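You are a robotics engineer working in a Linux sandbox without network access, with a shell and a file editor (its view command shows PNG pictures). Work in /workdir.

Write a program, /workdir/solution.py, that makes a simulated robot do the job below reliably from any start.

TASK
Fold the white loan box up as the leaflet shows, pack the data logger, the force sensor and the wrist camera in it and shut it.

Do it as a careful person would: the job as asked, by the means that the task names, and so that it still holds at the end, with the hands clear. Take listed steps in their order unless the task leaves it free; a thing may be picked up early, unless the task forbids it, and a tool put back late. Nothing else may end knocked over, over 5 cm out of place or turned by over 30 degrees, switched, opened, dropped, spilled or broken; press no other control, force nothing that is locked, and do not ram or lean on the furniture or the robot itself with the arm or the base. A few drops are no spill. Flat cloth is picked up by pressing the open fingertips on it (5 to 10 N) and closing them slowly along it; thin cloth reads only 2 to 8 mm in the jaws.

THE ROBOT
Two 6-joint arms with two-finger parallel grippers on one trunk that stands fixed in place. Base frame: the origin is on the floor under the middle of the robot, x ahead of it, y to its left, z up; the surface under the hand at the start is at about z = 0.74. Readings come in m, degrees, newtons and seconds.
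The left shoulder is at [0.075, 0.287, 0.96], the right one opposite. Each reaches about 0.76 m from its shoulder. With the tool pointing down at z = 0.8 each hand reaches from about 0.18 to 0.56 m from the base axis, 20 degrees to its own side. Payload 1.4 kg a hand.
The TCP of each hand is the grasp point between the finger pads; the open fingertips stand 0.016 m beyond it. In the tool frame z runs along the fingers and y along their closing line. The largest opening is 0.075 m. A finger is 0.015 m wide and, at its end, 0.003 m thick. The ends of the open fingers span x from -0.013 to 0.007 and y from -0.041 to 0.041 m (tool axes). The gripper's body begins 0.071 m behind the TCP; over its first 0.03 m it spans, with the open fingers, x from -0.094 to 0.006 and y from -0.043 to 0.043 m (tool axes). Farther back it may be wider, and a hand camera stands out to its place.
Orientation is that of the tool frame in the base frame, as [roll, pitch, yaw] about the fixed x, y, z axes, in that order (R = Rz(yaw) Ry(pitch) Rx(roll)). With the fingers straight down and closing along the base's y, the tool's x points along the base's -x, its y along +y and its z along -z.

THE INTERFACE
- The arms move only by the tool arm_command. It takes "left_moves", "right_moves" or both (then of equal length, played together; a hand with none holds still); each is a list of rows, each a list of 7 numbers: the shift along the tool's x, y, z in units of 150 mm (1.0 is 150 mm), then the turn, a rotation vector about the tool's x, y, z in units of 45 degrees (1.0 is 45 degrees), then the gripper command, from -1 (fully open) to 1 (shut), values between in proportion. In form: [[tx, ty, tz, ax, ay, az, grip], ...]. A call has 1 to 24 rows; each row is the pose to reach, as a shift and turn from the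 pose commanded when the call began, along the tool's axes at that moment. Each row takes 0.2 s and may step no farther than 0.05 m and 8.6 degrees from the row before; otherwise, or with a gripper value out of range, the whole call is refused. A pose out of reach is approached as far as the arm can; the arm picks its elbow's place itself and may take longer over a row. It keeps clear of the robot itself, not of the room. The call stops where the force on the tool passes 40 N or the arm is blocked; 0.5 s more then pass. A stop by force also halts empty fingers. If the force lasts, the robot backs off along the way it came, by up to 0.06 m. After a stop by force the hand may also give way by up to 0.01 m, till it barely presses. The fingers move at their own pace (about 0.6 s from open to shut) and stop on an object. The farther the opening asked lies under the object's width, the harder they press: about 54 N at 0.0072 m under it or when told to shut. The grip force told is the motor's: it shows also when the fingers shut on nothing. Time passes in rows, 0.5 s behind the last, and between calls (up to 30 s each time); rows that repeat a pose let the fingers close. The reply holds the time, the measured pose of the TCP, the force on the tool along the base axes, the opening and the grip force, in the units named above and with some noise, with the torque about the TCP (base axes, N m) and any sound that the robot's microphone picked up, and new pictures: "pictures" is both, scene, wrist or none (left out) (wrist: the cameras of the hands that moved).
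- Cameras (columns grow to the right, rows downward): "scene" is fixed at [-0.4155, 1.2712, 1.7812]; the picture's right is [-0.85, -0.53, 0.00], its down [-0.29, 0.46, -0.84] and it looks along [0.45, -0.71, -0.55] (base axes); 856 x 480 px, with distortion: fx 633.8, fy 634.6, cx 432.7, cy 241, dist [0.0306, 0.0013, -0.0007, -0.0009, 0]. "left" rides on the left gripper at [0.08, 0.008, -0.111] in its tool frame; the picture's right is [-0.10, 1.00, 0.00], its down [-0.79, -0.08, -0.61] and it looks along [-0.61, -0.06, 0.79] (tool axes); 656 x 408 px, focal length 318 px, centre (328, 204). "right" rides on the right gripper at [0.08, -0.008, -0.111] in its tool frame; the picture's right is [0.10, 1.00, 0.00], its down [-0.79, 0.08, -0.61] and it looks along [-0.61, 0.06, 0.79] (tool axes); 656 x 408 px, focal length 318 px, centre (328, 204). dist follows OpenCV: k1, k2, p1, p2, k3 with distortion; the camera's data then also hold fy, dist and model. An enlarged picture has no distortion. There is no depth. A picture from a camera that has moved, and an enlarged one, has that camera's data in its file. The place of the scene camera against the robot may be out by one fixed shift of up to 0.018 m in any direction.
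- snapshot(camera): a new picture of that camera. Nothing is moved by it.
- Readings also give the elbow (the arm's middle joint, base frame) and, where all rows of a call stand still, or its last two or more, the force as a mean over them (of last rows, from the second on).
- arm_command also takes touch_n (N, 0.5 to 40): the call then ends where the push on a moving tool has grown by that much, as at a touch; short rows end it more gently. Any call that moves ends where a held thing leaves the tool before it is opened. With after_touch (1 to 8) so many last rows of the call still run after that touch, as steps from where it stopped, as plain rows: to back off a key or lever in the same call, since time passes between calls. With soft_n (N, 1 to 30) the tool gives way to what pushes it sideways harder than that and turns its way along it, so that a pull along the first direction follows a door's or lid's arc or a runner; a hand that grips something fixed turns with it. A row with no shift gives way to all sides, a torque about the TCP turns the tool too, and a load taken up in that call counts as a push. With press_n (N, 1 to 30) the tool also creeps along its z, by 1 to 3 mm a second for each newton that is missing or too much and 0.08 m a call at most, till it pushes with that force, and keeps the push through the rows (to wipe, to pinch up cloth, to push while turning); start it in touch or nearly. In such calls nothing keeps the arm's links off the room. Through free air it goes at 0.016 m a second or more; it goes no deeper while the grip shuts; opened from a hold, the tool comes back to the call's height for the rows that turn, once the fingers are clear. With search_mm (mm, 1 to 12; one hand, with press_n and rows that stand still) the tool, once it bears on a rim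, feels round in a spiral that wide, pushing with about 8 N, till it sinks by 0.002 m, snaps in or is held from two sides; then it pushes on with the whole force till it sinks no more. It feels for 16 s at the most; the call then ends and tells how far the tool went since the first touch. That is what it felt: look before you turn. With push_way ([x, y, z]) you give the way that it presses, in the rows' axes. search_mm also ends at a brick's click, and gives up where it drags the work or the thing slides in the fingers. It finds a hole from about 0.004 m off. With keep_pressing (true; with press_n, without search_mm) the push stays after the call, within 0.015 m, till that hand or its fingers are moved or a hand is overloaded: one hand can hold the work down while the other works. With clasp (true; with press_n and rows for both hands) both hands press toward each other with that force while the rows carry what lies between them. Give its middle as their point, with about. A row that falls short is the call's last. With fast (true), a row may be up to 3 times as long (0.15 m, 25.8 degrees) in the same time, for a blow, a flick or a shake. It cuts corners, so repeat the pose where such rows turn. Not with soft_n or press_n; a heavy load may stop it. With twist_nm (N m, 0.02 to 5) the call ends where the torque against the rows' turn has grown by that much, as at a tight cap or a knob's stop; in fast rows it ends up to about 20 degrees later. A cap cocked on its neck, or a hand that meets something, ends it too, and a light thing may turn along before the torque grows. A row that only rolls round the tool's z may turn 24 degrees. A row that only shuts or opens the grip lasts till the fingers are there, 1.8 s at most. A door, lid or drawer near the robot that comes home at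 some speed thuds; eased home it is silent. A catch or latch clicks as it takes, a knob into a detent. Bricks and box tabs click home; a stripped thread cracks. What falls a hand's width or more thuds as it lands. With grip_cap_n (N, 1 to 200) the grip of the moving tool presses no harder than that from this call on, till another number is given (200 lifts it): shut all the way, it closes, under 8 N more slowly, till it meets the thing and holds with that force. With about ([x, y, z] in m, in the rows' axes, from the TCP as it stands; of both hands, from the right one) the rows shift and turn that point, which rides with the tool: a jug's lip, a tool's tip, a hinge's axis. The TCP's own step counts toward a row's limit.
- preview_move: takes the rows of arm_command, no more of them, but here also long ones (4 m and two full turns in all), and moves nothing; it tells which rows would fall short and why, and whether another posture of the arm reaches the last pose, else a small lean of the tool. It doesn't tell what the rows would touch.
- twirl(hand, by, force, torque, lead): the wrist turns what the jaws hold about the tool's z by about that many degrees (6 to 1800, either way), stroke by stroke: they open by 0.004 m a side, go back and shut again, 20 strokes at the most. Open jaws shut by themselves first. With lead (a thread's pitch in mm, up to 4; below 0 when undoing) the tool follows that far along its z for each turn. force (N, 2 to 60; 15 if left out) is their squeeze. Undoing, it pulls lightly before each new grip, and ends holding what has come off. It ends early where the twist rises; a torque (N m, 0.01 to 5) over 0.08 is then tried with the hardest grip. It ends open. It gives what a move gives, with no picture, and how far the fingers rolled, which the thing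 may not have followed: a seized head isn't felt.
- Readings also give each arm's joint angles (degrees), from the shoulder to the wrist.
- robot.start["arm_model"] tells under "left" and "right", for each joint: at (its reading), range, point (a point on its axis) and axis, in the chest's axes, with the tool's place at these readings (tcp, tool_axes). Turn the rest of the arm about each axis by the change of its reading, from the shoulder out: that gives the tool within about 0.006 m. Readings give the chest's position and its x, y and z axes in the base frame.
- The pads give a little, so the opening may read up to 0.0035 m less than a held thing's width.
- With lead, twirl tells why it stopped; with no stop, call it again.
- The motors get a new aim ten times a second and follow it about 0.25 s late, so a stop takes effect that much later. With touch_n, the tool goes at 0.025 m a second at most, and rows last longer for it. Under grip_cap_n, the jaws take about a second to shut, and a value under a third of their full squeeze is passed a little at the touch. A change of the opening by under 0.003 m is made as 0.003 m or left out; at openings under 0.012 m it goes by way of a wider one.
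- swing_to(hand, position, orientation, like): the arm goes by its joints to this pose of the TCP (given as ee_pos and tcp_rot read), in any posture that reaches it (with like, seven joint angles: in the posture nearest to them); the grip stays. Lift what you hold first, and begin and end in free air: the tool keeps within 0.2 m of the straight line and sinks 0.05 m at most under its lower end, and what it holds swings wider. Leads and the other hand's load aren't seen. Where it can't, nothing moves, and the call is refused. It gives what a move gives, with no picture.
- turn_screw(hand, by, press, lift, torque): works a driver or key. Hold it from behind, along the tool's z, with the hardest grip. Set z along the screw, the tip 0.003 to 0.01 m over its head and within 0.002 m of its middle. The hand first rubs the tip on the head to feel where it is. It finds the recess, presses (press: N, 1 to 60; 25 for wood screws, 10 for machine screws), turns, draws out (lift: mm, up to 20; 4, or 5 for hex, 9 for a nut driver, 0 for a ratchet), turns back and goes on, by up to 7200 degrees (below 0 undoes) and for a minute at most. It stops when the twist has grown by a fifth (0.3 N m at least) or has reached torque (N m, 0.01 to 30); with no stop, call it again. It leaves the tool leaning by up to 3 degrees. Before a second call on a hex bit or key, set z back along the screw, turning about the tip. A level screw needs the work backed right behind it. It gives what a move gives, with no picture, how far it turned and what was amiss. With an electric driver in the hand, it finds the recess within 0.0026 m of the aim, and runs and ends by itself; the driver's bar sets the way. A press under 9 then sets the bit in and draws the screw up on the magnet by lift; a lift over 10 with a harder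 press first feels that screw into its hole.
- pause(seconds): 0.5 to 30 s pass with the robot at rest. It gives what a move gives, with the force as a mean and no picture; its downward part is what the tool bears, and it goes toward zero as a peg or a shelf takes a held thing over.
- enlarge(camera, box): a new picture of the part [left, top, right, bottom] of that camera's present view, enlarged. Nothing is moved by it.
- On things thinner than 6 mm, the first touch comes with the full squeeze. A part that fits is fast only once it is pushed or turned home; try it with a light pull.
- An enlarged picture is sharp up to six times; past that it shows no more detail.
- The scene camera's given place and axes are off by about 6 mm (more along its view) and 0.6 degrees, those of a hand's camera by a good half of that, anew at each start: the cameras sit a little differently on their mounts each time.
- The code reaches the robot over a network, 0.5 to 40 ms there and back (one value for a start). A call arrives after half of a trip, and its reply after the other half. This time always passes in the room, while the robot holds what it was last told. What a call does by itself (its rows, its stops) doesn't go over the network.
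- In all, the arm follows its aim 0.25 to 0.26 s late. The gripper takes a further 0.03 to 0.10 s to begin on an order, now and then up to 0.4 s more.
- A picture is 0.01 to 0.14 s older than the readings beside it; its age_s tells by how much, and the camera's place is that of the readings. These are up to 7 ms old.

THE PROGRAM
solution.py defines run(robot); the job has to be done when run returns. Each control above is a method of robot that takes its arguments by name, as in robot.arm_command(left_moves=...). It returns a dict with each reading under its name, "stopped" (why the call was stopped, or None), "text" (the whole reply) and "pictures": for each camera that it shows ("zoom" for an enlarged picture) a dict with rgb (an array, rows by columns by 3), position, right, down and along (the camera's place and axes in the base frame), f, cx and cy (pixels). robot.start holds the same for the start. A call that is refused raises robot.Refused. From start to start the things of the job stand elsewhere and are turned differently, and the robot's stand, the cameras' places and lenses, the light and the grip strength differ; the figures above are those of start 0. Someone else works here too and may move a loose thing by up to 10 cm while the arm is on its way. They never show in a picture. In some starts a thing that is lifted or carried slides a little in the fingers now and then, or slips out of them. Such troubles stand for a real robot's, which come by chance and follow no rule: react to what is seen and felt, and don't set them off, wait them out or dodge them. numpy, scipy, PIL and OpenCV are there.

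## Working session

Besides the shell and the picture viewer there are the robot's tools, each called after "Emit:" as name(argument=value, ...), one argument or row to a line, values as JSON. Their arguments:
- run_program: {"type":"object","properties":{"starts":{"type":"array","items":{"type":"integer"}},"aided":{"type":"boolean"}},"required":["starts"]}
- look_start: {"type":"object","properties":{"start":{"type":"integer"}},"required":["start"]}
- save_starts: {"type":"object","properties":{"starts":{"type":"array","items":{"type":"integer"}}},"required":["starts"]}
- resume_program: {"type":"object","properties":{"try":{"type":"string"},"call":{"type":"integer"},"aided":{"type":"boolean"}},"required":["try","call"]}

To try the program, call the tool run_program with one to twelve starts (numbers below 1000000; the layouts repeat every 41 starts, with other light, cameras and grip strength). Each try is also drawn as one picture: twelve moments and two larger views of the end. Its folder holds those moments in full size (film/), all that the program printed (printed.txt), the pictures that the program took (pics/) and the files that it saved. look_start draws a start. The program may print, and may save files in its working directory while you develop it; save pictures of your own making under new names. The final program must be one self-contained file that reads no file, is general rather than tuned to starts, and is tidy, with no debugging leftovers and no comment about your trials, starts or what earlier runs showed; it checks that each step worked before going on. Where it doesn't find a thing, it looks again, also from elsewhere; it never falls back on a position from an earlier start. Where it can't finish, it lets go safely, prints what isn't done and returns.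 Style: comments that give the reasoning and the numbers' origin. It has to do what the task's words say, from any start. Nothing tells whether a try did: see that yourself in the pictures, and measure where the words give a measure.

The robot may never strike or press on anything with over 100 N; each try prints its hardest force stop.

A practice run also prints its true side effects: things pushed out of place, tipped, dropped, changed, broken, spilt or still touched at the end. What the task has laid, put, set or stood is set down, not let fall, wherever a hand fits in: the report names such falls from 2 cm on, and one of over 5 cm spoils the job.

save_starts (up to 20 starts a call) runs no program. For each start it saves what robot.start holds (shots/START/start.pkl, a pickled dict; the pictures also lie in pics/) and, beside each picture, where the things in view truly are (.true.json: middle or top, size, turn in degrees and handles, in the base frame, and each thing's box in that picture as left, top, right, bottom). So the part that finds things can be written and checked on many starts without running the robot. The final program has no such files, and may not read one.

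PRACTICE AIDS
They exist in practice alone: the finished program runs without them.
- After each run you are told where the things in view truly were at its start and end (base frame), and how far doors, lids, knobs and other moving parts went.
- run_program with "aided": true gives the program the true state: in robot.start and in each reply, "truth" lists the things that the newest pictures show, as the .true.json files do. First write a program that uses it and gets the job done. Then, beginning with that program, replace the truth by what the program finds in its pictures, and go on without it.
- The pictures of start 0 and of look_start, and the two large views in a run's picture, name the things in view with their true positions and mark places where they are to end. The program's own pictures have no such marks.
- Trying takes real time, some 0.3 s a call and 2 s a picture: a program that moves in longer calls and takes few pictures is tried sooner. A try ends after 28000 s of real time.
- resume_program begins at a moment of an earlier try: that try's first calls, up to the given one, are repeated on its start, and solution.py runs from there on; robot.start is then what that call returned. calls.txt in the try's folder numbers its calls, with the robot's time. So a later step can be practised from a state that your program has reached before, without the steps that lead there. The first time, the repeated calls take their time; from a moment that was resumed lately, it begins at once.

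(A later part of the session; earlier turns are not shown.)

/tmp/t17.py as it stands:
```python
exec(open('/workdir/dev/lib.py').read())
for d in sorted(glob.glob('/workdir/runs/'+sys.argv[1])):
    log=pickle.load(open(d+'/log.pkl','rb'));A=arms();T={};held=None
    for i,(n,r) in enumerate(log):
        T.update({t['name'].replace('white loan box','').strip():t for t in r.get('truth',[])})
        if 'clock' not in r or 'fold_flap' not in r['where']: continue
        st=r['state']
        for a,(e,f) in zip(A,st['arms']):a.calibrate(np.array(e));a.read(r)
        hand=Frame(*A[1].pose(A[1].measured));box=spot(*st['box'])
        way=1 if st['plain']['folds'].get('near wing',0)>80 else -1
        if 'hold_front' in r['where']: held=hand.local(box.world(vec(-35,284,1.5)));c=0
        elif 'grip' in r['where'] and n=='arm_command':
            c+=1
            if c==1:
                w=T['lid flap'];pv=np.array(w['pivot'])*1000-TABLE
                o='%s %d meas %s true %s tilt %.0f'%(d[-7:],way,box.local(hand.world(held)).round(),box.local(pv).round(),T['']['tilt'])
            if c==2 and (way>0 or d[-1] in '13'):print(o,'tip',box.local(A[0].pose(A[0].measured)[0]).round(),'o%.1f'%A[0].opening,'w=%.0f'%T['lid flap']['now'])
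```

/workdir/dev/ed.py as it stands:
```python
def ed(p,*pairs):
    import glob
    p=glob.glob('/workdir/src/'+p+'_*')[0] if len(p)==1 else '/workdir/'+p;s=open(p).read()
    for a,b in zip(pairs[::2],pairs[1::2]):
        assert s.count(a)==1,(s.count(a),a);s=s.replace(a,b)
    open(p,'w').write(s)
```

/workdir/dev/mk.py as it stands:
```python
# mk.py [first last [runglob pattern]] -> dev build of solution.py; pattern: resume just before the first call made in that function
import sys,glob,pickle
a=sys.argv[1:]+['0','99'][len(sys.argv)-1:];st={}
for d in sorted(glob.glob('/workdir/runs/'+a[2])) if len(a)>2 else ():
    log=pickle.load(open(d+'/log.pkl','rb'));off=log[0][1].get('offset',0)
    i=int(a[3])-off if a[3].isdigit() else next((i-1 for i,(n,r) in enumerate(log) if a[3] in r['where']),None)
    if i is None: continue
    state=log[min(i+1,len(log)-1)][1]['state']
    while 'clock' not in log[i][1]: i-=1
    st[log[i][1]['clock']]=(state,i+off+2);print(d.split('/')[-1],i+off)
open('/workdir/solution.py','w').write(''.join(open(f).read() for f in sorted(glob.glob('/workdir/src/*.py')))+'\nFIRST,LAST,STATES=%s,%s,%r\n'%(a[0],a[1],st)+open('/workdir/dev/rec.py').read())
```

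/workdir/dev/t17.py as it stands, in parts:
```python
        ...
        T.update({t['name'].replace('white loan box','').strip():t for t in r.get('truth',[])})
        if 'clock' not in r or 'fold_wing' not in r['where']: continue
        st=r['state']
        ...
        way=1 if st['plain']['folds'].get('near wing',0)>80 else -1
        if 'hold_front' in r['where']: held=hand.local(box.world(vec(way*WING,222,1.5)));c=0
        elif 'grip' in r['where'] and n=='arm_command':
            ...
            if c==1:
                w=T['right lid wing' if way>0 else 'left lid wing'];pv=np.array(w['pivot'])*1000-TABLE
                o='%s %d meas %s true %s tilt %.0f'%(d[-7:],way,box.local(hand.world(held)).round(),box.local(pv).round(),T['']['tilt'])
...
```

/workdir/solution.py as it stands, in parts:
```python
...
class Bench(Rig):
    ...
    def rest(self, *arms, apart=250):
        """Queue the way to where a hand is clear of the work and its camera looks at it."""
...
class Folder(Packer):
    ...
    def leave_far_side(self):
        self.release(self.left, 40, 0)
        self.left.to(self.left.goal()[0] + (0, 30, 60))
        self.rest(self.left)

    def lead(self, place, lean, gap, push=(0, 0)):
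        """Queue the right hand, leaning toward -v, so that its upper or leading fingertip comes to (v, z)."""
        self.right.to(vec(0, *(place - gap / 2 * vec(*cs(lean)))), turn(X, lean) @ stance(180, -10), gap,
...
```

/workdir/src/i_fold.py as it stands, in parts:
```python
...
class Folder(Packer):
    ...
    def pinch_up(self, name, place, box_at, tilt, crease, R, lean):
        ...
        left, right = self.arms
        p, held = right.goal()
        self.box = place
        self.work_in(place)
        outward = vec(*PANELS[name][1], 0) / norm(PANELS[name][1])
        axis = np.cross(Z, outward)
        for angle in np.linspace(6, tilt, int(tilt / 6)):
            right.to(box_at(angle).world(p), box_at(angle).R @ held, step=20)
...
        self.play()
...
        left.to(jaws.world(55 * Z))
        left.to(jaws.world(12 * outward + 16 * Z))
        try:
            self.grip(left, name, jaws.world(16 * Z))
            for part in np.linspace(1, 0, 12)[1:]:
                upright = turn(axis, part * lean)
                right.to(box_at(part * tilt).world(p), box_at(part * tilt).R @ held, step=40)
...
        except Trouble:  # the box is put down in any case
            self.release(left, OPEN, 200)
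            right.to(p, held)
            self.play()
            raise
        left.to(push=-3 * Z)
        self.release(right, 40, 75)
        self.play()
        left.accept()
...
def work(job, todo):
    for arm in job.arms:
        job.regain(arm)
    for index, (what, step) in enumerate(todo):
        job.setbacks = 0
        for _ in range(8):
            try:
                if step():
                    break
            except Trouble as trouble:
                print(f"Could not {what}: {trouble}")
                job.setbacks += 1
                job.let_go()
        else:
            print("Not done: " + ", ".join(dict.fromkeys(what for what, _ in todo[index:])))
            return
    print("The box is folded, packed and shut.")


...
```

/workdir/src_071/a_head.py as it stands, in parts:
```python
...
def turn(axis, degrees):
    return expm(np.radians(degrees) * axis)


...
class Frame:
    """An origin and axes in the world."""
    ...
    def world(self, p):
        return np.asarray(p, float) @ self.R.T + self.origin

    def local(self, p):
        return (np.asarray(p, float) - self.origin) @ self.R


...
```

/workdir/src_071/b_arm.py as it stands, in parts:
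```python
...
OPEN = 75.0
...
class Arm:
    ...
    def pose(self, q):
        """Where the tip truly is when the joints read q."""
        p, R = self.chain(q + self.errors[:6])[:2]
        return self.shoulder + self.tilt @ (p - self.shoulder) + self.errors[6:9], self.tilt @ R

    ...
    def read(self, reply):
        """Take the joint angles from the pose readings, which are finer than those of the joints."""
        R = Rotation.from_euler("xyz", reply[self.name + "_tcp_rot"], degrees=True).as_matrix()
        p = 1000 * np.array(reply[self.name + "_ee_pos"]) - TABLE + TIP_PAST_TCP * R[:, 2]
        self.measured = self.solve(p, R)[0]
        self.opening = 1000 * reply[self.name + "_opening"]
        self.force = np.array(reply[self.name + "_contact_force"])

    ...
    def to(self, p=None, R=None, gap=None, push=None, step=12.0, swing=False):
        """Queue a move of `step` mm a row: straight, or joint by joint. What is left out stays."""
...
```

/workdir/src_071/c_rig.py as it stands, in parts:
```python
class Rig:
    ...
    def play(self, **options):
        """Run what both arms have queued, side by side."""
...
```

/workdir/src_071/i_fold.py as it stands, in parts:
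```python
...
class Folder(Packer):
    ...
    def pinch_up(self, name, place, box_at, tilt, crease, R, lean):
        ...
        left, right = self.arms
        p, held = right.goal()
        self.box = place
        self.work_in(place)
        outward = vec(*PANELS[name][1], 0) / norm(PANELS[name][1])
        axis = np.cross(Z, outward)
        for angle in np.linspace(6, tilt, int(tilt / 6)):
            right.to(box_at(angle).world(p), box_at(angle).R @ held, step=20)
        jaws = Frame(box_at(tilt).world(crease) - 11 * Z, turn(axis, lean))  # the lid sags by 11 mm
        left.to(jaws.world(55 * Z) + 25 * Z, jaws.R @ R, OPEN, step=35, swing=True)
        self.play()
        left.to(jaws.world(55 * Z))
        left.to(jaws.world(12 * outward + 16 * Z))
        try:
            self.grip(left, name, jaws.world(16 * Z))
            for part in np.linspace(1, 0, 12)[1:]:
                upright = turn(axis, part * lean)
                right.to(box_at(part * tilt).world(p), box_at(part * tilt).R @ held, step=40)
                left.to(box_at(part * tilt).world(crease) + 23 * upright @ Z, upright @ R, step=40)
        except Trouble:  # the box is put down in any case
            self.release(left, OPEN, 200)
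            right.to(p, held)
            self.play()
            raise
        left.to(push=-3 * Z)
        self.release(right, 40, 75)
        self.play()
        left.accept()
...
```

```bash
cd /workdir && python3 - <<'E'
exec(open('/workdir/dev/ed.py').read())
ed('i','''        jaws = Frame(box_at(tilt).world(crease) - 11 * Z, turn(axis, lean))  # the lid sags by 11 mm
        left.to(jaws.world(55 * Z) + 25 * Z, jaws.R @ R, OPEN, step=35, swing=True)
        self.play()
        left.to(jaws.world(55 * Z))
''','''        jaws = Frame(box_at(tilt).world(crease), turn(axis, lean))
        left.to(jaws.world(55 * Z) + 15 * Z, jaws.R @ R, OPEN, step=35, swing=True)
        self.play()
        # The right wrist sags under the box, as its readings tell, and the lid by some 3 mm more.
        sag = place.local(Frame(*right.pose(right.measured)).world(Frame(p, held).local(crease))) - jaws.origin - 3 * Z
        jaws.origin += sag
        left.to(jaws.world(55 * Z))
''',
'''                left.to(box_at(part * tilt).world(crease) + 23 * upright @ Z, upright @ R, step=40)
''','''                left.to(box_at(part * tilt).world(crease) + part ** 2 * sag + 23 * upright @ Z, upright @ R, step=40)
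''')
E
sed -e "s/'fold_wing' not in/'fold_flap' not in/; s/vec(way\*WING,222,1.5)/vec(-35,284,1.5)/; s/'right lid wing' if way>0 else 'left lid wing'/'lid flap'/g" dev/t17.py > /tmp/t17.py; python3 /tmp/t17.py '071_start1*' | sed 's/\. / /g; s/\.\]/]/g; s/  */ /g'; grep -n "class Frame" -A8 src/a_head.py
n=$(grep -n "#####.*far side is not" runs/071_start5/trace.txt | cut -d: -f1); head -$((n+50)) runs/071_start5/trace.txt | tail -120 | grep "_side\|####\|fit.*fs=" | grep -v "bear\|look_at" | sed 's/ t[0-9]* [a-z_]*\// /' | cut -c1-125 | tail -32
```

```text
_start1 1 meas [-33 247 155] true [ 9 250 145] tilt 24 tip [-37 258 165] o2.2 w=30
start10 1 meas [-33 247 154] true [ 9 240 143] tilt 23 tip [-38 257 165] o2.3 w=30
start13 1 meas [-36 248 152] true [ -4 254 141] tilt 23 tip [-36 257 166] o2.2 w=30
54:class Frame:
55-    """An origin and axes in the world."""
56-
57-    def __init__(self, origin, R):
58-        self.origin, self.R, self.yaw = origin, R, np.degrees(np.arctan2(R[1, 0], R[0, 0]))
59-
60-    def world(self, p):
61-        return np.asarray(p, float) @ self.R.T + self.origin
62-
241 insist l[54 49 21] e[-36 -1 -7] F[2 0 -1] o55.2 |[10 0 1] -0/0
242 insist l[48 49 20] e[-36 -1 -9] F[4 0 -1] o42.2 |[10 0 1] -0/0
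243 grip l[57 49 26] e[-30 -1 -6] F[-4 0 1] o0.0 |[10 0 1] -0/0
##### Could not fold the sides: the far side is not in the jaws, which read 0.0 mm
   fit 303 0 [450.  93.  -1.] -6 fs=9
   fit 302 0 far side:0 [450.  93.  -1.] -6 fs=9
   fit 300 1 far side:52 [450.  93.  -1.] -6 fs=10
   fit 248 28 far side:82 [450.  93.  -1.] -6 fs=94
   fit 301 0 [450.  93.  -1.] -6 fs=9
   fit 338 0 [427.  80.  -0.] -2 fs=11
266 start_far_side r[110 -58 0] e[-2 -3 -2] F[-2 -1 20] o0.0 |[13 -2 10] 1/6 rs=6
267 start_far_side l[-112 44 12] e[-5 2 -2] F[1 1 2] o75.0 |[13 -2 9] 1/5
268 start_far_side l[-108 44 1] e[-2 2 0] F[-1 0 5] o75.0 |[13 -2 4] 1/1 rs=2
275 start_far_side l[-5 49 159] e[2 7 -9] F[-9 3 3] o75.0 |[49 1 69] -1/50 bw=17 fw=3 ls=10 rs=50
276 start_far_side |[49 1 69] -1/50
277 start_far_side l[-62 37 49] e[29 -5 5] F[2 0 -1] o75.0 r[118 -54 64] e[6 1 4] F[0 0 -1] o0.0 |[19 5 1] -2/0 bw=3 fw=1 ls=
   fit 318 0 [436.  87.   1.] -4 fs=16
   fit 315 0 far side:0 [436.  87.   1.] -4 fs=16
   fit 314 0 [436.  87.   1.] -4 fs=16
283 raise_side r[-30 -54 0] e[-5 -4 -2] F[-1 -3 23] o0.0 |[10 -1 1] -0/0
284 raise_side l[103 50 5] e[-2 0 -1] F[0 1 3] o75.0 |[10 -1 1] -0/0
285 raise_side l[96 48 8] e[-2 -2 2] F[6 0 0] o72.2 r[-27 -54 1] e[-2 -4 -1] F[-3 -4 23] o0.0 |[10 -1 1] -0/0
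286 insist l[93 48 18] e[-2 -2 -1] F[7 0 0] o65.9 |[10 -1 1] -0/0 rs=36
287 insist l[88 50 25] e[-2 0 -2] F[7 0 -1] o56.1 |[9 0 1] -0/0 rs=50
288 insist l[84 50 30] e[0 0 1] F[8 1 1] o42.6 |[9 0 1] -0/0 rs=65
289 grip l[83 50 31] e[-4 0 -1] F[0 1 0] o2.1 |[9 0 2] -0/0 rs=89
291 raise_side l[86 50 32] e[3 1 1] F[0 0 0] o2.1 r[-22 -47 34] e[3 3 4] F[-1 0 -1] o0.0 |[9 0 2] -0/0
292 raise_side r[1 -200 78] e[1 0 -2] F[3 1 -2] o0.0 |[8 0 2] -0/0
293 overfold l[59 50 21] e[-2 0 0] F[-2 1 7] o2.1 |[11 0 3] -1/1 rbe=-5 rfe=-3 rs=140
294 overfold |[12 0 2] -1/1 rbe=-9 rfe=-9
295 release l[93 48 32] e[7 -2 0] F[-3 0 0] o2.1 |[15 -5 2] -0/0 rbe=-2 rfe=-1 rs=91
296 release l[85 49 32] e[-1 -2 0] F[-3 0 1] o39.9 |[10 -4 2] -0/0 rs=83
```

```bash
cd /workdir && python3 - <<'E'
exec(open('/workdir/dev/ed.py').read())
ed('i','''        for _ in range(8):
            try:''','''        for _ in range(10):
            try:''')
E
timeout 550 python3 dev/dry2.py 130,500,0,0,0 2>&1 | tail -12 | cut -c1-120; python3 dev/mk.py
```

```text
130,500,0,0,0
  CLOSE hands 11 fold_front:291 lock_front:270 release:89
  CLOSE hands 11 fold_front:292 leave_far_side:179 release:87
  CLOSE aims 16 fold_front:293 press_front:298
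time 606.2000000000004
```

```bash
cd /workdir; python3 - <<'E'
exec(open('/workdir/dev/ed.py').read())
ed('i','''        self.rest(self.left)

    def lead''','''        self.rest(self.left)
        self.play()

    def lead''')
E
python3 dev/mk.py; python3 -c "import ast;ast.parse(open('solution.py').read())"; grep -n "def leave_far_side" -A5 solution.py
```

```text
1252:    def leave_far_side(self):
1253-        self.release(self.left, 40, 0)
1254-        self.left.to(self.left.goal()[0] + (0, 30, 60))
1255-        self.rest(self.left)
1256-        self.play()
1257-
```

Emit:
run_program(
  starts=[113,84,88,90,93,94,96,97,99,100,102,104],
  aided=true,
)

```text
start 113: the program ran to its end; ended at 1685 s after 806 calls; force stops 0; side effects: none; picture: runs/072_start113/film.png
truly, at the start (base frame, m): white loan box middle [0.318, 0.215, 0.741], turned 37.0 degrees; data logger middle [0.331, -0.122, 0.75], turned 168.0 degrees; white loan box inside top [0.317, 0.217, 0.743], turned 37.0 degrees; force sensor middle [0.238, -0.111, 0.75], turned -5.0 degrees; wrist camera middle [0.442, -0.069, 0.75], turned 143.0 degrees; white loan box back wall middle [0.255, 0.301, 0.741], turned to -0.0 degrees (shut 90.0, open 0.0); white loan box right side middle [0.407, 0.282, 0.741], turned to 0.0 degrees (shut 90.0, open 0.0); white loan box front wall middle [0.381, 0.13, 0.741], turned to -0.0 degrees (shut 90.0, open 0.0); white loan box left side middle [0.229, 0.149, 0.741], turned to 0.0 degrees (shut 90.0, open 0.0); white loan box right back ear middle [0.344, 0.367, 0.741], turned to 0.0 degrees (shut 90.0, open 0.0); white loan box wall top middle [0.398, 0.108, 0.741], turned to -0.0 degrees (shut 90.0, open 0.0); white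 loan box left back ear middle [0.166, 0.234, 0.741], turned to 0.0 degrees (shut 90.0, open 0.0); white loan box right front ear middle [0.471, 0.195, 0.741], turned to -0.0 degrees (shut 90.0, open 0.0); white loan box left front ear middle [0.293, 0.063, 0.741], turned to -0.0 degrees (shut 90.0, open 0.0); white loan box inner wall middle [0.414, 0.086, 0.741], turned to -0.0 degrees (shut 90.0, open 0.0); white loan box lid middle [0.194, 0.382, 0.741], turned to -0.0 degrees (shut 90.0, open 0.0)
truly, at the end (base frame, m): white loan box middle [0.375, -0.025, 0.741], turned -3.0 degrees; data logger middle [0.341, 0.016, 0.753], turned 179.0 degrees; white loan box inside top [0.376, -0.023, 0.743], turned -3.0 degrees; force sensor middle [0.411, -0.025, 0.753], turned -55.0 degrees; wrist camera middle [0.337, -0.044, 0.753], turned 88.0 degrees; white loan box lid flap middle [0.383, 0.138, 0.934], turned to 59.3 degrees (shut 90.0, open 0.0); white loan box left lid wing middle [0.295, 0.109, 0.857], turned to 74.4 degrees (shut 90.0, open 0.0); white loan box lid middle [0.382, 0.12, 0.848], turned to 21.0 degrees (shut 90.0, open 0.0); white loan box wall top middle [0.372, -0.103, 0.791], turned to 87.4 degrees (shut 90.0, open 0.0); white loan box front wall middle [0.372, -0.107, 0.766], turned to 89.4 degrees (shut 90.0, open 0.0); white loan box inner wall middle [0.372, -0.099, 0.767], turned to 91.7 degrees (shut 90.0, open 0.0); white loan box right lid wing middle [0.465, 0.1, 0.858], turned to 85.8 degrees (shut 90.0, open 0.0); white loan box left side middle [0.289, -0.021, 0.766], turned to 89.0 degrees (shut 90.0, open 0.0); white loan box left back ear middle [0.32, 0.057, 0.766], turned to 88.9 degrees (shut 90.0, open 0.0); white loan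 box back wall middle [0.38, 0.074, 0.759], turned to 46.2 degrees (shut 90.0, open 0.0); white loan box right side middle [0.462, -0.029, 0.766], turned to 89.9 degrees (shut 90.0, open 0.0)
truly, parts that move: white loan box back wall turns from 90 (shut) to 0 (open) degrees: -0 at the start, -3.3 to 90.6 on the way, 46.2 at the end; white loan box right side turns from 90 (shut) to 0 (open) degrees: 0 at the start, 0 to 140.1 on the way, 89.9 at the end; white loan box front wall turns from 90 (shut) to 0 (open) degrees: -0 at the start, -3.4 to 90.6 on the way, 89.4 at the end; white loan box left side turns from 90 (shut) to 0 (open) degrees: 0 at the start, 0 to 138.7 on the way, 89 at the end; white loan box right back ear turns from 90 (shut) to 0 (open) degrees: 0 at the start, -8.4 to 148.8 on the way, 90.5 at the end; white loan box wall top turns from 90 (shut) to 0 (open) degrees: -0 at the start, -0 to 97.6 on the way, 87.4 at the end; white loan box left back ear turns from 90 (shut) to 0 (open) degrees: 0 at the start, -6.2 to 148.8 on the way, 88.9 at the end; white loan box right front ear turns from 90 (shut) to 0 (open) degrees: -0 at the start, -8.2 to 148.6 on the way, 89.6 at the end
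Could not make room: stopped in row 9 (right hand): the held thing left the tool; the commanded pose is now the measured one
Could not fold the sides: a move fell short
Could not fold the sides: the far side has stayed flat
Could not shut the box: the right hand cannot reach [614.  60.  75.]
Could not shut the box: the right hand cannot reach [604. -16.  75.]
Could not shut the box: the right hand cannot reach [604. -16.  75.]
Could not shut the box: the right hand cannot reach [605. -15.  75.]
Not done: shut the box

start 84: the program ran to its end; ended at 1173 s after 550 calls; force stops 0; side effects: none; picture: runs/072_start84/film.png
truly, at the start (base frame, m): white loan box middle [0.373, 0.348, 0.741], turned -12.0 degrees; data logger middle [0.347, 0.073, 0.75], turned 48.0 degrees; white loan box inside top [0.374, 0.349, 0.743], turned -12.0 degrees; force sensor middle [0.468, 0.044, 0.75], turned 91.0 degrees; wrist camera middle [0.472, -0.083, 0.75], turned 159.0 degrees; white loan box left front ear middle [0.242, 0.266, 0.741], turned to -0.0 degrees (shut 90.0, open 0.0); white loan box front wall middle [0.351, 0.244, 0.741], turned to -0.0 degrees (shut 90.0, open 0.0); white loan box wall top middle [0.345, 0.216, 0.741], turned to -0.0 degrees (shut 90.0, open 0.0); white loan box left side middle [0.265, 0.371, 0.741], turned to 0.0 degrees (shut 90.0, open 0.0); white loan box inner wall middle [0.339, 0.19, 0.741], turned to 0.0 degrees (shut 90.0, open 0.0); white loan box right front ear middle [0.459, 0.219, 0.741], turned to -0.0 degrees (shut 90.0, open 0.0); white loan box left back ear middle [0.287, 0.474, 0.741], turned to 0.0 degrees (shut 90.0, open 0.0); white loan box right side middle [0.482, 0.324, 0.741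], turned to 0.0 degrees (shut 90.0, open 0.0); white loan box back wall middle [0.396, 0.451, 0.741], turned to -0.0 degrees (shut 90.0, open 0.0); white loan box right back ear middle [0.504, 0.427, 0.741], turned to 0.0 degrees (shut 90.0, open 0.0); white loan box left lid wing middle [0.32, 0.575, 0.741], turned to 0.0 degrees (shut 90.0, open 0.0)
truly, at the end (base frame, m): white loan box middle [0.379, 0.017, 0.741], turned 1.0 degrees; white loan box wall top middle [0.381, -0.062, 0.791], turned to 85.0 degrees (shut 90.0, open 0.0); white loan box front wall middle [0.381, -0.065, 0.766], turned to 89.4 degrees (shut 90.0, open 0.0); white loan box lid flap middle [0.38, -0.054, 0.771], turned to 87.2 degrees (shut 90.0, open 0.0); white loan box inner wall middle [0.38, -0.058, 0.767], turned to 94.1 degrees (shut 90.0, open 0.0); white loan box left lid wing middle [0.296, 0.019, 0.772], turned to 87.7 degrees (shut 90.0, open 0.0); white loan box lid middle [0.379, 0.024, 0.791], turned to 92.4 degrees (shut 90.0, open 0.0); white loan box left side middle [0.292, 0.015, 0.766], turned to 89.2 degrees (shut 90.0, open 0.0); white loan box back wall middle [0.377, 0.099, 0.766], turned to 87.4 degrees (shut 90.0, open 0.0); white loan box right side middle [0.466, 0.018, 0.766], turned to 89.2 degrees (shut 90.0, open 0.0); leaflet middle [0.732, 0.353, 0.873], turned -110.0 degrees
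truly, parts that move: white loan box left front ear turns from 90 (shut) to 0 (open) degrees: -0 at the start, -4.9 to 150 on the way, 89.6 at the end; white loan box front wall turns from 90 (shut) to 0 (open) degrees: -0 at the start, -3 to 90.7 on the way, 89.4 at the end; white loan box wall top turns from 90 (shut) to 0 (open) degrees: -0 at the start, -0 to 96.3 on the way, 85 at the end; white loan box left side turns from 90 (shut) to 0 (open) degrees: 0 at the start, 0 to 138 on the way, 89.2 at the end; white loan box inner wall turns from 90 (shut) to 0 (open) degrees: 0 at the start, 0 to 106.9 on the way, 94.1 at the end; white loan box right front ear turns from 90 (shut) to 0 (open) degrees: -0 at the start, -6.8 to 148.4 on the way, 89.6 at the end; white loan box left back ear turns from 90 (shut) to 0 (open) degrees: 0 at the start, -5 to 148.7 on the way, 89.5 at the end; white loan box right side turns from 90 (shut) to 0 (open) degrees: 0 at the start, 0 to 139.4 on the way, 89.2 at the end
The box is folded, packed and shut.

start 88: the program ran to its end; ended at 1149 s after 545 calls; force stops 0; side effects: none; picture: runs/072_start88/film.png
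truly, at the start (base frame, m): white loan box middle [0.425, 0.177, 0.741], turned 41.0 degrees; data logger middle [0.309, -0.086, 0.75], turned 27.0 degrees; white loan box inside top [0.424, 0.178, 0.743], turned 41.0 degrees; force sensor middle [0.409, -0.065, 0.75], turned -141.0 degrees; wrist camera middle [0.447, -0.187, 0.75], turned 98.0 degrees; white loan box left side middle [0.341, 0.105, 0.741], turned to 0.0 degrees (shut 90.0, open 0.0); white loan box back wall middle [0.356, 0.258, 0.741], turned to -0.0 degrees (shut 90.0, open 0.0); white loan box left back ear middle [0.272, 0.185, 0.741], turned to 0.0 degrees (shut 90.0, open 0.0); white loan box front wall middle [0.494, 0.096, 0.741], turned to -0.0 degrees (shut 90.0, open 0.0); white loan box left front ear middle [0.411, 0.023, 0.741], turned to -0.0 degrees (shut 90.0, open 0.0); white loan box lid middle [0.29, 0.334, 0.741], turned to 0.0 degrees (shut 90.0, open 0.0); white loan box right side middle [0.509, 0.249, 0.741], turned to 0.0 degrees (shut 90.0, open 0.0); white loan box left lid wing middle [0.211, 0.271, 0.741], turned to 0.0 degrees (shut 90.0, open 0.0); white loan box right back ear middle [0.44, 0.329, 0.741], turned to 0.0 degrees (shut 90.0, open 0.0); white loan box wall top middle [0.512, 0.075, 0.741], turned to -0.0 degrees (shut 90.0, open 0.0); white loan box inner wall middle [0.53, 0.054, 0.741], turned to 0.0 degrees (shut 90.0, open 0.0)
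truly, at the end (base frame, m): white loan box wall top middle [0.377, -0.068, 0.791], turned to 85.0 degrees (shut 90.0, open 0.0); white loan box front wall middle [0.377, -0.071, 0.766], turned to 89.4 degrees (shut 90.0, open 0.0); white loan box inner wall middle [0.377, -0.064, 0.767], turned to 94.2 degrees (shut 90.0, open 0.0); white loan box lid flap middle [0.376, -0.059, 0.768], turned to 86.3 degrees (shut 90.0, open 0.0); white loan box lid middle [0.375, 0.018, 0.789], turned to 93.4 degrees (shut 90.0, open 0.0); white loan box back wall middle [0.374, 0.094, 0.766], turned to 87.5 degrees (shut 90.0, open 0.0); white loan box left side middle [0.289, 0.01, 0.766], turned to 89.4 degrees (shut 90.0, open 0.0); white loan box left lid wing middle [0.293, 0.014, 0.77], turned to 87.8 degrees (shut 90.0, open 0.0); white loan box right side middle [0.462, 0.012, 0.766], turned to 89.5 degrees (shut 90.0, open 0.0)
truly, parts that move: white loan box left side turns from 90 (shut) to 0 (open) degrees: 0 at the start, 0 to 138.6 on the way, 89.4 at the end; white loan box back wall turns from 90 (shut) to 0 (open) degrees: -0 at the start, -4.9 to 90.5 on the way, 87.5 at the end; white loan box left back ear turns from 90 (shut) to 0 (open) degrees: 0 at the start, -6.1 to 149.2 on the way, 89.4 at the end; white loan box front wall turns from 90 (shut) to 0 (open) degrees: -0 at the start, -3.4 to 90.7 on the way, 89.4 at the end; white loan box left front ear turns from 90 (shut) to 0 (open) degrees: -0 at the start, -5.9 to 149.7 on the way, 89.6 at the end; white loan box lid turns from 90 (shut) to 0 (open) degrees: 0 at the start, -3.9 to 93.4 on the way, 93.4 at the end; white loan box right side turns from 90 (shut) to 0 (open) degrees: 0 at the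 start, 0 to 139.9 on the way, 89.5 at the end; white loan box left lid wing turns from 90 (shut) to 0 (open) degrees: 0 at the start, 0 to 144.6 on the way, 87.8 at the end
Could not fold the sides: the far side has stayed flat
The box is folded, packed and shut.

start 90: the program ran to its end; ended at 1181 s after 574 calls; force stops 0; side effects: none; picture: runs/072_start90/film.png
truly, at the start (base frame, m): white loan box middle [0.507, 0.116, 0.741], turned 6.0 degrees; data logger middle [0.607, -0.229, 0.75], turned 130.0 degrees; white loan box inside top [0.506, 0.118, 0.743], turned 6.0 degrees; force sensor middle [0.408, -0.131, 0.75], turned 100.0 degrees; wrist camera middle [0.518, -0.332, 0.75], turned 178.0 degrees; white loan box left side middle [0.396, 0.104, 0.741], turned to 0.0 degrees (shut 90.0, open 0.0); white loan box left front ear middle [0.408, -0.003, 0.741], turned to -0.0 degrees (shut 90.0, open 0.0); white loan box left back ear middle [0.385, 0.209, 0.741], turned to 0.0 degrees (shut 90.0, open 0.0); white loan box front wall middle [0.518, 0.011, 0.741], turned to -0.0 degrees (shut 90.0, open 0.0); white loan box wall top middle [0.521, -0.017, 0.741], turned to -0.0 degrees (shut 90.0, open 0.0); white loan box left lid wing middle [0.383, 0.314, 0.741], turned to 0.0 degrees (shut 90.0, open 0.0); white loan box back wall middle [0.495, 0.222, 0.741], turned to -0.0 degrees (shut 90.0, open 0.0); white loan box inner wall middle [0.524, -0.044, 0.741], turned to 0.0 degrees (shut 90.0, open 0.0); white loan box lid middle [0.484, 0.322, 0.741], turned to 0.0 degrees (shut 90.0, open 0.0); white loan box right side middle [0.617, 0.128, 0.741], turned to 0.0 degrees (shut 90.0, open 0.0); white loan box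 right front ear middle [0.629, 0.022, 0.741], turned to -0.0 degrees (shut 90.0, open 0.0)
truly, at the end (base frame, m): white loan box wall top middle [0.417, -0.07, 0.791], turned to 86.9 degrees (shut 90.0, open 0.0); white loan box front wall middle [0.417, -0.073, 0.766], turned to 89.4 degrees (shut 90.0, open 0.0); white loan box inner wall middle [0.417, -0.066, 0.767], turned to 92.3 degrees (shut 90.0, open 0.0); white loan box left side middle [0.33, 0.008, 0.766], turned to 89.6 degrees (shut 90.0, open 0.0); white loan box left lid wing middle [0.334, 0.013, 0.769], turned to 87.9 degrees (shut 90.0, open 0.0); white loan box back wall middle [0.416, 0.091, 0.766], turned to 87.6 degrees (shut 90.0, open 0.0); white loan box lid middle [0.417, 0.016, 0.788], turned to 94.6 degrees (shut 90.0, open 0.0); white loan box right side middle [0.503, 0.009, 0.766], turned to 89.7 degrees (shut 90.0, open 0.0)
truly, parts that move: white loan box left side turns from 90 (shut) to 0 (open) degrees: 0 at the start, -0.1 to 138.5 on the way, 89.6 at the end; white loan box left front ear turns from 90 (shut) to 0 (open) degrees: -0 at the start, -5.7 to 150.5 on the way, 89.6 at the end; white loan box left back ear turns from 90 (shut) to 0 (open) degrees: 0 at the start, -5.9 to 149.6 on the way, 89.5 at the end; white loan box front wall turns from 90 (shut) to 0 (open) degrees: -0 at the start, -3 to 90.6 on the way, 89.4 at the end; white loan box wall top turns from 90 (shut) to 0 (open) degrees: -0 at the start, -0 to 97.3 on the way, 86.9 at the end; white loan box left lid wing turns from 90 (shut) to 0 (open) degrees: 0 at the start, 0 to 145.8 on the way, 87.9 at the end; white loan box back wall turns from 90 (shut) to 0 (open) degrees: -0 at the start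, -3.5 to 90.5 on the way, 87.6 at the end; white loan box inner wall turns from 90 (shut) to 0 (open) degrees: 0 at the start, 0 to 108.5 on the way, 92.3 at the end
Could not make room: stopped in row 11 (right hand): the held thing left the tool; the commanded pose is now the measured one
Could not make room: stopped in row 8 (right hand): the held thing left the tool; the commanded pose is now the measured one
The box is folded, packed and shut.

start 93: the simulator could not run this start; take another

start 94: the program ran to its end; ended at 1174 s after 575 calls; force stops 0; side effects: none; picture: runs/072_start94/film.png
truly, at the start (base frame, m): white loan box middle [0.437, 0.106, 0.741], turned 33.0 degrees; data logger middle [0.402, -0.279, 0.75], turned -90.0 degrees; white loan box inside top [0.436, 0.108, 0.743], turned 33.0 degrees; force sensor middle [0.655, -0.183, 0.75], turned -57.0 degrees; wrist camera middle [0.501, -0.199, 0.75], turned -70.0 degrees; white loan box left back ear middle [0.286, 0.134, 0.741], turned to 0.0 degrees (shut 90.0, open 0.0); white loan box left side middle [0.344, 0.045, 0.741], turned to 0.0 degrees (shut 90.0, open 0.0); white loan box back wall middle [0.378, 0.195, 0.741], turned to -0.0 degrees (shut 90.0, open 0.0); white loan box left lid wing middle [0.237, 0.227, 0.741], turned to 0.0 degrees (shut 90.0, open 0.0); white loan box lid middle [0.323, 0.28, 0.741], turned to -0.0 degrees (shut 90.0, open 0.0); white loan box left front ear middle [0.403, -0.044, 0.741], turned to -0.0 degrees (shut 90.0, open 0.0); white loan box right back ear middle [0.471, 0.256, 0.741], turned to 0.0 degrees (shut 90.0, open 0.0); white loan box front wall middle [0.495, 0.018, 0.741], turned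 to -0.0 degrees (shut 90.0, open 0.0); white loan box right side middle [0.53, 0.167, 0.741], turned to 0.0 degrees (shut 90.0, open 0.0); white loan box right lid wing middle [0.405, 0.338, 0.741], turned to 0.0 degrees (shut 90.0, open 0.0); white loan box lid flap middle [0.27, 0.36, 0.741], turned to 0.0 degrees (shut 90.0, open 0.0)
truly, at the end (base frame, m): white loan box wall top middle [0.376, -0.069, 0.791], turned to 88.5 degrees (shut 90.0, open 0.0); white loan box front wall middle [0.376, -0.072, 0.766], turned to 89.4 degrees (shut 90.0, open 0.0); white loan box inner wall middle [0.376, -0.065, 0.767], turned to 90.7 degrees (shut 90.0, open 0.0); white loan box lid flap middle [0.376, -0.06, 0.767], turned to 86.1 degrees (shut 90.0, open 0.0); white loan box lid middle [0.376, 0.017, 0.789], turned to 93.6 degrees (shut 90.0, open 0.0); white loan box left side middle [0.29, 0.01, 0.766], turned to 89.4 degrees (shut 90.0, open 0.0); white loan box left lid wing middle [0.294, 0.014, 0.77], turned to 87.8 degrees (shut 90.0, open 0.0); white loan box back wall middle [0.377, 0.093, 0.766], turned to 87.5 degrees (shut 90.0, open 0.0); white loan box right side middle [0.463, 0.01, 0.766], turned to 89.4 degrees (shut 90.0, open 0.0)
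truly, parts that move: white loan box left back ear turns from 90 (shut) to 0 (open) degrees: 0 at the start, -6.7 to 149 on the way, 89.5 at the end; white loan box left side turns from 90 (shut) to 0 (open) degrees: 0 at the start, 0 to 139.3 on the way, 89.4 at the end; white loan box back wall turns from 90 (shut) to 0 (open) degrees: -0 at the start, -3.1 to 90.5 on the way, 87.5 at the end; white loan box left lid wing turns from 90 (shut) to 0 (open) degrees: 0 at the start, 0 to 146.2 on the way, 87.8 at the end; white loan box lid turns from 90 (shut) to 0 (open) degrees: -0 at the start, -3.4 to 93.6 on the way, 93.6 at the end; white loan box left front ear turns from 90 (shut) to 0 (open) degrees: -0 at the start, -6.7 to 149.8 on the way, 89.6 at the end; white loan box right back ear turns from 90 (shut) to 0 (open) degrees: 0 at the start, -8.9 to 148.1 on the way, 89.6 at the end; white loan box front wall turns from 90 (shut) to 0 (open) degrees: -0 at the start, -2.6 to 90.7 on the way, 89.4 at the end
The box is folded, packed and shut.

start 96: the program ran to its end; ended at 1148 s after 568 calls; force stops 2, the hardest at 40 N; side effects: none; picture: runs/072_start96/film.png
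truly, at the start (base frame, m): white loan box middle [0.368, 0.145, 0.741], turned -7.0 degrees; data logger middle [0.601, -0.116, 0.75], turned -40.0 degrees; white loan box inside top [0.368, 0.146, 0.743], turned -7.0 degrees; force sensor middle [0.465, -0.204, 0.75], turned 94.0 degrees; wrist camera middle [0.356, -0.151, 0.75], turned -87.0 degrees; white loan box left side middle [0.258, 0.159, 0.741], turned to 0.0 degrees (shut 90.0, open 0.0); white loan box front wall middle [0.354, 0.039, 0.741], turned to -0.0 degrees (shut 90.0, open 0.0); white loan box left front ear middle [0.244, 0.053, 0.741], turned to -0.0 degrees (shut 90.0, open 0.0); white loan box wall top middle [0.351, 0.012, 0.741], turned to -0.0 degrees (shut 90.0, open 0.0); white loan box inner wall middle [0.347, -0.015, 0.741], turned to 0.0 degrees (shut 90.0, open 0.0); white loan box back wall middle [0.382, 0.25, 0.741], turned to -0.0 degrees (shut 90.0, open 0.0); white loan box left back ear middle [0.272, 0.264, 0.741], turned to 0.0 degrees (shut 90.0, open 0.0); white loan box right side middle [0.478, 0.13, 0.741], turned to 0.0 degrees (shut 90.0, open 0.0); white loan box right front ear middle [0.464, 0.024, 0.741], turned to -0.0 degrees (shut 90.0, open 0.0); white loan box right back ear middle [0.492, 0.235, 0.741], turned to 0.0 degrees (shut 90.0, open 0.0); white loan box lid middle [0.395, 0.35, 0.741], turned to 0.0 degrees (shut 90.0, open 0.0)
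truly, at the end (base frame, m): white loan box middle [0.358, 0.013, 0.741], turned 1.0 degrees; white loan box wall top middle [0.36, -0.065, 0.791], turned to 85.1 degrees (shut 90.0, open 0.0); white loan box front wall middle [0.36, -0.069, 0.766], turned to 89.4 degrees (shut 90.0, open 0.0); white loan box inner wall middle [0.36, -0.062, 0.767], turned to 94.0 degrees (shut 90.0, open 0.0); white loan box lid flap middle [0.359, -0.057, 0.77], turned to 87.1 degrees (shut 90.0, open 0.0); white loan box lid middle [0.358, 0.02, 0.791], turned to 92.6 degrees (shut 90.0, open 0.0); white loan box left lid wing middle [0.276, 0.016, 0.772], turned to 87.7 degrees (shut 90.0, open 0.0); white loan box left side middle [0.272, 0.012, 0.766], turned to 89.2 degrees (shut 90.0, open 0.0); white loan box back wall middle [0.357, 0.096, 0.766], turned to 87.4 degrees (shut 90.0, open 0.0); white loan box right side middle [0.445, 0.015, 0.766], turned to 89.2 degrees (shut 90.0, open 0.0)
truly, parts that move: white loan box left side turns from 90 (shut) to 0 (open) degrees: 0 at the start, 0 to 139.3 on the way, 89.2 at the end; white loan box front wall turns from 90 (shut) to 0 (open) degrees: -0 at the start, -2 to 90.7 on the way, 89.4 at the end; white loan box left front ear turns from 90 (shut) to 0 (open) degrees: -0 at the start, -6.7 to 149.5 on the way, 89.6 at the end; white loan box wall top turns from 90 (shut) to 0 (open) degrees: -0 at the start, -0 to 96.8 on the way, 85.1 at the end; white loan box inner wall turns from 90 (shut) to 0 (open) degrees: 0 at the start, 0 to 108.9 on the way, 94 at the end; white loan box back wall turns from 90 (shut) to 0 (open) degrees: -0 at the start, -3.9 to 90.5 on the way, 87.4 at the end; white loan box left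 back ear turns from 90 (shut) to 0 (open) degrees: 0 at the start, -6.8 to 148.4 on the way, 89.5 at the end; white loan box right side turns from 90 (shut) to 0 (open) degrees: 0 at the start, 0 to 139.6 on the way, 89.2 at the end
Could not make room: stopped in row 7 (right hand): the held thing left the tool; the commanded pose is now the measured one
Could not fold the sides: stopped in row 11 (right hand): the force on the tool passed its limit at 40 N (the readings are from after the stop); the commanded pose is now the measured one
The box is folded, packed and shut.

start 97: the program ran to its end; ended at 1200 s after 582 calls; force stops 0; side effects: none; picture: runs/072_start97/film.png
truly, at the start (base frame, m): white loan box middle [0.468, 0.182, 0.741], turned 28.0 degrees; data logger middle [0.451, -0.239, 0.75], turned 45.0 degrees; white loan box inside top [0.467, 0.184, 0.743], turned 28.0 degrees; force sensor middle [0.454, -0.039, 0.75], turned 74.0 degrees; wrist camera middle [0.678, -0.127, 0.75], turned 48.0 degrees; white loan box left back ear middle [0.32, 0.224, 0.741], turned to 0.0 degrees (shut 90.0, open 0.0); white loan box left side middle [0.369, 0.131, 0.741], turned to 0.0 degrees (shut 90.0, open 0.0); white loan box left lid wing middle [0.281, 0.322, 0.741], turned to 0.0 degrees (shut 90.0, open 0.0); white loan box back wall middle [0.418, 0.276, 0.741], turned to -0.0 degrees (shut 90.0, open 0.0); white loan box left front ear middle [0.419, 0.035, 0.741], turned to -0.0 degrees (shut 90.0, open 0.0); white loan box lid middle [0.372, 0.366, 0.741], turned to -0.0 degrees (shut 90.0, open 0.0); white loan box front wall middle [0.517, 0.088, 0.741], turned to -0.0 degrees (shut 90.0, open 0.0); white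 loan box wall top middle [0.53, 0.063, 0.741], turned to -0.0 degrees (shut 90.0, open 0.0); white loan box inner wall middle [0.542, 0.039, 0.741], turned to 0.0 degrees (shut 90.0, open 0.0); white loan box right back ear middle [0.517, 0.327, 0.741], turned to 0.0 degrees (shut 90.0, open 0.0); white loan box right side middle [0.566, 0.233, 0.741], turned to 0.0 degrees (shut 90.0, open 0.0)
truly, at the end (base frame, m): white loan box wall top middle [0.384, -0.068, 0.791], turned to 85.3 degrees (shut 90.0, open 0.0); white loan box front wall middle [0.384, -0.071, 0.766], turned to 89.4 degrees (shut 90.0, open 0.0); white loan box inner wall middle [0.384, -0.064, 0.767], turned to 93.9 degrees (shut 90.0, open 0.0); white loan box left side middle [0.298, 0.011, 0.766], turned to 89.5 degrees (shut 90.0, open 0.0); white loan box lid middle [0.384, 0.018, 0.788], turned to 94.3 degrees (shut 90.0, open 0.0); white loan box left lid wing middle [0.302, 0.016, 0.769], turned to 87.8 degrees (shut 90.0, open 0.0); white loan box back wall middle [0.385, 0.094, 0.766], turned to 87.6 degrees (shut 90.0, open 0.0); white loan box right side middle [0.471, 0.01, 0.766], turned to 89.5 degrees (shut 90.0, open 0.0)
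truly, parts that move: white loan box left back ear turns from 90 (shut) to 0 (open) degrees: 0 at the start, -6.8 to 149.6 on the way, 89.6 at the end; white loan box left side turns from 90 (shut) to 0 (open) degrees: 0 at the start, 0 to 139.3 on the way, 89.5 at the end; white loan box left lid wing turns from 90 (shut) to 0 (open) degrees: 0 at the start, 0 to 147 on the way, 87.8 at the end; white loan box back wall turns from 90 (shut) to 0 (open) degrees: -0 at the start, -3.7 to 90.5 on the way, 87.6 at the end; white loan box left front ear turns from 90 (shut) to 0 (open) degrees: -0 at the start, -6.7 to 149.3 on the way, 89.6 at the end; white loan box lid turns from 90 (shut) to 0 (open) degrees: -0 at the start, -2.2 to 94.3 on the way, 94.3 at the end; white loan box front wall turns from 90 (shut) to 0 (open) degrees: -0 at the start, -3.6 to 90.6 on the way, 89.4 at the end; white loan box wall top turns from 90 (shut) to 0 (open) degrees: -0 at the start, -0 to 97.2 on the way, 85.3 at the end
The box is folded, packed and shut.

start 99: the program ran to its end; ended at 1128 s after 528 calls; force stops 0; side effects: none; picture: runs/072_start99/film.png
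truly, at the start (base frame, m): white loan box middle [0.524, 0.213, 0.741], turned 18.0 degrees; data logger middle [0.629, -0.033, 0.75], turned 16.0 degrees; white loan box inside top [0.524, 0.215, 0.743], turned 18.0 degrees; force sensor middle [0.532, -0.195, 0.75], turned 83.0 degrees; wrist camera middle [0.452, -0.002, 0.75], turned 159.0 degrees; white loan box left back ear middle [0.386, 0.279, 0.741], turned to 0.0 degrees (shut 90.0, open 0.0); white loan box left side middle [0.418, 0.178, 0.741], turned to 0.0 degrees (shut 90.0, open 0.0); white loan box left lid wing middle [0.363, 0.381, 0.741], turned to 0.0 degrees (shut 90.0, open 0.0); white loan box back wall middle [0.491, 0.314, 0.741], turned to -0.0 degrees (shut 90.0, open 0.0); white loan box left front ear middle [0.452, 0.076, 0.741], turned to -0.0 degrees (shut 90.0, open 0.0); white loan box lid middle [0.46, 0.41, 0.741], turned to 0.0 degrees (shut 90.0, open 0.0); white loan box front wall middle [0.557, 0.112, 0.741], turned to -0.0 degrees (shut 90.0, open 0.0); white loan box wall top middle [0.566, 0.085, 0.741], turned to -0.0 degrees (shut 90.0, open 0.0); white loan box lid flap middle [0.429, 0.502, 0.741], turned to 0.0 degrees (shut 90.0, open 0.0); white loan box right back ear middle [0.597, 0.348, 0.741], turned to 0.0 degrees (shut 90.0, open 0.0); white loan box inner wall middle [0.574, 0.059, 0.741], turned to 0.0 degrees (shut 90.0, open 0.0)
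truly, at the end (base frame, m): white loan box wall top middle [0.38, -0.064, 0.791], turned to 85.1 degrees (shut 90.0, open 0.0); white loan box front wall middle [0.38, -0.067, 0.766], turned to 89.4 degrees (shut 90.0, open 0.0); white loan box inner wall middle [0.38, -0.06, 0.767], turned to 94.1 degrees (shut 90.0, open 0.0); white loan box lid flap middle [0.38, -0.055, 0.77], turned to 86.8 degrees (shut 90.0, open 0.0); white loan box lid middle [0.378, 0.022, 0.79], turned to 92.9 degrees (shut 90.0, open 0.0); white loan box left lid wing middle [0.295, 0.017, 0.771], turned to 87.7 degrees (shut 90.0, open 0.0); white loan box left side middle [0.291, 0.012, 0.766], turned to 89.3 degrees (shut 90.0, open 0.0); white loan box back wall middle [0.376, 0.098, 0.766], turned to 87.4 degrees (shut 90.0, open 0.0); white loan box right side middle [0.465, 0.017, 0.766], turned to 89.3 degrees (shut 90.0, open 0.0)
truly, parts that move: white loan box left back ear turns from 90 (shut) to 0 (open) degrees: 0 at the start, -6.3 to 149.3 on the way, 89.4 at the end; white loan box left side turns from 90 (shut) to 0 (open) degrees: 0 at the start, 0 to 138.8 on the way, 89.3 at the end; white loan box left lid wing turns from 90 (shut) to 0 (open) degrees: 0 at the start, 0 to 142.4 on the way, 87.7 at the end; white loan box back wall turns from 90 (shut) to 0 (open) degrees: -0 at the start, -5 to 90.5 on the way, 87.4 at the end; white loan box left front ear turns from 90 (shut) to 0 (open) degrees: -0 at the start, -6.1 to 149.9 on the way, 89.6 at the end; white loan box lid turns from 90 (shut) to 0 (open) degrees: 0 at the start, -4 to 92.9 on the way, 92.9 at the end; white loan box front wall turns from 90 (shut) to 0 (open) degrees: -0 at the start,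 -3.5 to 90.6 on the way, 89.4 at the end; white loan box wall top turns from 90 (shut) to 0 (open) degrees: -0 at the start, -0.1 to 96.6 on the way, 85.1 at the end
Could not make room: stopped in row 7 (right hand): the held thing left the tool; the commanded pose is now the measured one
The box is folded, packed and shut.

start 100: the simulator could not run this start; take another

start 102: the simulator could not run this start; take another

start 104: the program ran to its end; ended at 1102 s after 532 calls; force stops 0; side effects: none; picture: runs/072_start104/film.png
truly, at the start (base frame, m): white loan box middle [0.382, 0.118, 0.741], turned -22.0 degrees; data logger middle [0.468, -0.15, 0.75], turned -26.0 degrees; white loan box inside top [0.383, 0.12, 0.743], turned -22.0 degrees; force sensor middle [0.577, -0.11, 0.75], turned 36.0 degrees; wrist camera middle [0.368, -0.13, 0.75], turned -119.0 degrees; white loan box left side middle [0.279, 0.16, 0.741], turned to 0.0 degrees (shut 90.0, open 0.0); white loan box left front ear middle [0.239, 0.06, 0.741], turned to -0.0 degrees (shut 90.0, open 0.0); white loan box front wall middle [0.343, 0.02, 0.741], turned to -0.0 degrees (shut 90.0, open 0.0); white loan box left back ear middle [0.319, 0.258, 0.741], turned to 0.0 degrees (shut 90.0, open 0.0); white loan box wall top middle [0.332, -0.006, 0.741], turned to -0.0 degrees (shut 90.0, open 0.0); white loan box back wall middle [0.422, 0.217, 0.741], turned to -0.0 degrees (shut 90.0, open 0.0); white loan box inner wall middle [0.322, -0.032, 0.741], turned to 0.0 degrees (shut 90.0, open 0.0); white loan box right side middle [0.486, 0.077, 0.741], turned to 0.0 degrees (shut 90.0, open 0.0); white loan box right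 front ear middle [0.445, -0.023, 0.741], turned to -0.0 degrees (shut 90.0, open 0.0); white loan box right back ear middle [0.525, 0.175, 0.741], turned to 0.0 degrees (shut 90.0, open 0.0); white loan box left lid wing middle [0.367, 0.351, 0.741], turned to 0.0 degrees (shut 90.0, open 0.0)
truly, at the end (base frame, m): white loan box wall top middle [0.371, -0.064, 0.791], turned to 86.4 degrees (shut 90.0, open 0.0); white loan box front wall middle [0.371, -0.067, 0.766], turned to 89.4 degrees (shut 90.0, open 0.0); white loan box inner wall middle [0.371, -0.06, 0.767], turned to 92.7 degrees (shut 90.0, open 0.0); white loan box left back ear middle [0.309, 0.092, 0.766], turned to 89.4 degrees (shut 90.0, open 0.0); white loan box back wall middle [0.368, 0.097, 0.766], turned to 87.5 degrees (shut 90.0, open 0.0); white loan box lid middle [0.37, 0.022, 0.788], turned to 94.1 degrees (shut 90.0, open 0.0); white loan box left side middle [0.283, 0.013, 0.766], turned to 89.5 degrees (shut 90.0, open 0.0); white loan box left lid wing middle [0.287, 0.018, 0.769], turned to 87.8 degrees (shut 90.0, open 0.0); white loan box right side middle [0.456, 0.016, 0.766], turned to 89.6 degrees (shut 90.0, open 0.0); leaflet middle [0.69, 0.228, 0.873], turned -92.0 degrees
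truly, parts that move: white loan box left side turns from 90 (shut) to 0 (open) degrees: 0 at the start, 0 to 139.1 on the way, 89.5 at the end; white loan box left front ear turns from 90 (shut) to 0 (open) degrees: -0 at the start, -6.6 to 149.2 on the way, 89.6 at the end; white loan box front wall turns from 90 (shut) to 0 (open) degrees: -0 at the start, -2.7 to 90.7 on the way, 89.4 at the end; white loan box left back ear turns from 90 (shut) to 0 (open) degrees: 0 at the start, -6.8 to 149.1 on the way, 89.4 at the end; white loan box wall top turns from 90 (shut) to 0 (open) degrees: -0 at the start, -0 to 97.4 on the way, 86.4 at the end; white loan box back wall turns from 90 (shut) to 0 (open) degrees: -0 at the start, -5.5 to 90.5 on the way, 87.5 at the end; white loan box inner wall turns from 90 (shut) to 0 (open) degrees: 0 at the start, 0 to 109.6 on the way, 92.7 at the end; white loan box right side turns from 90 (shut) to 0 (open) degrees: 0 at the start, 0 to 139.5 on the way, 89.6 at the end
Could not make room: stopped in row 7 (right hand): the held thing left the tool; the commanded pose is now the measured one
The box is folded, packed and shut.
```

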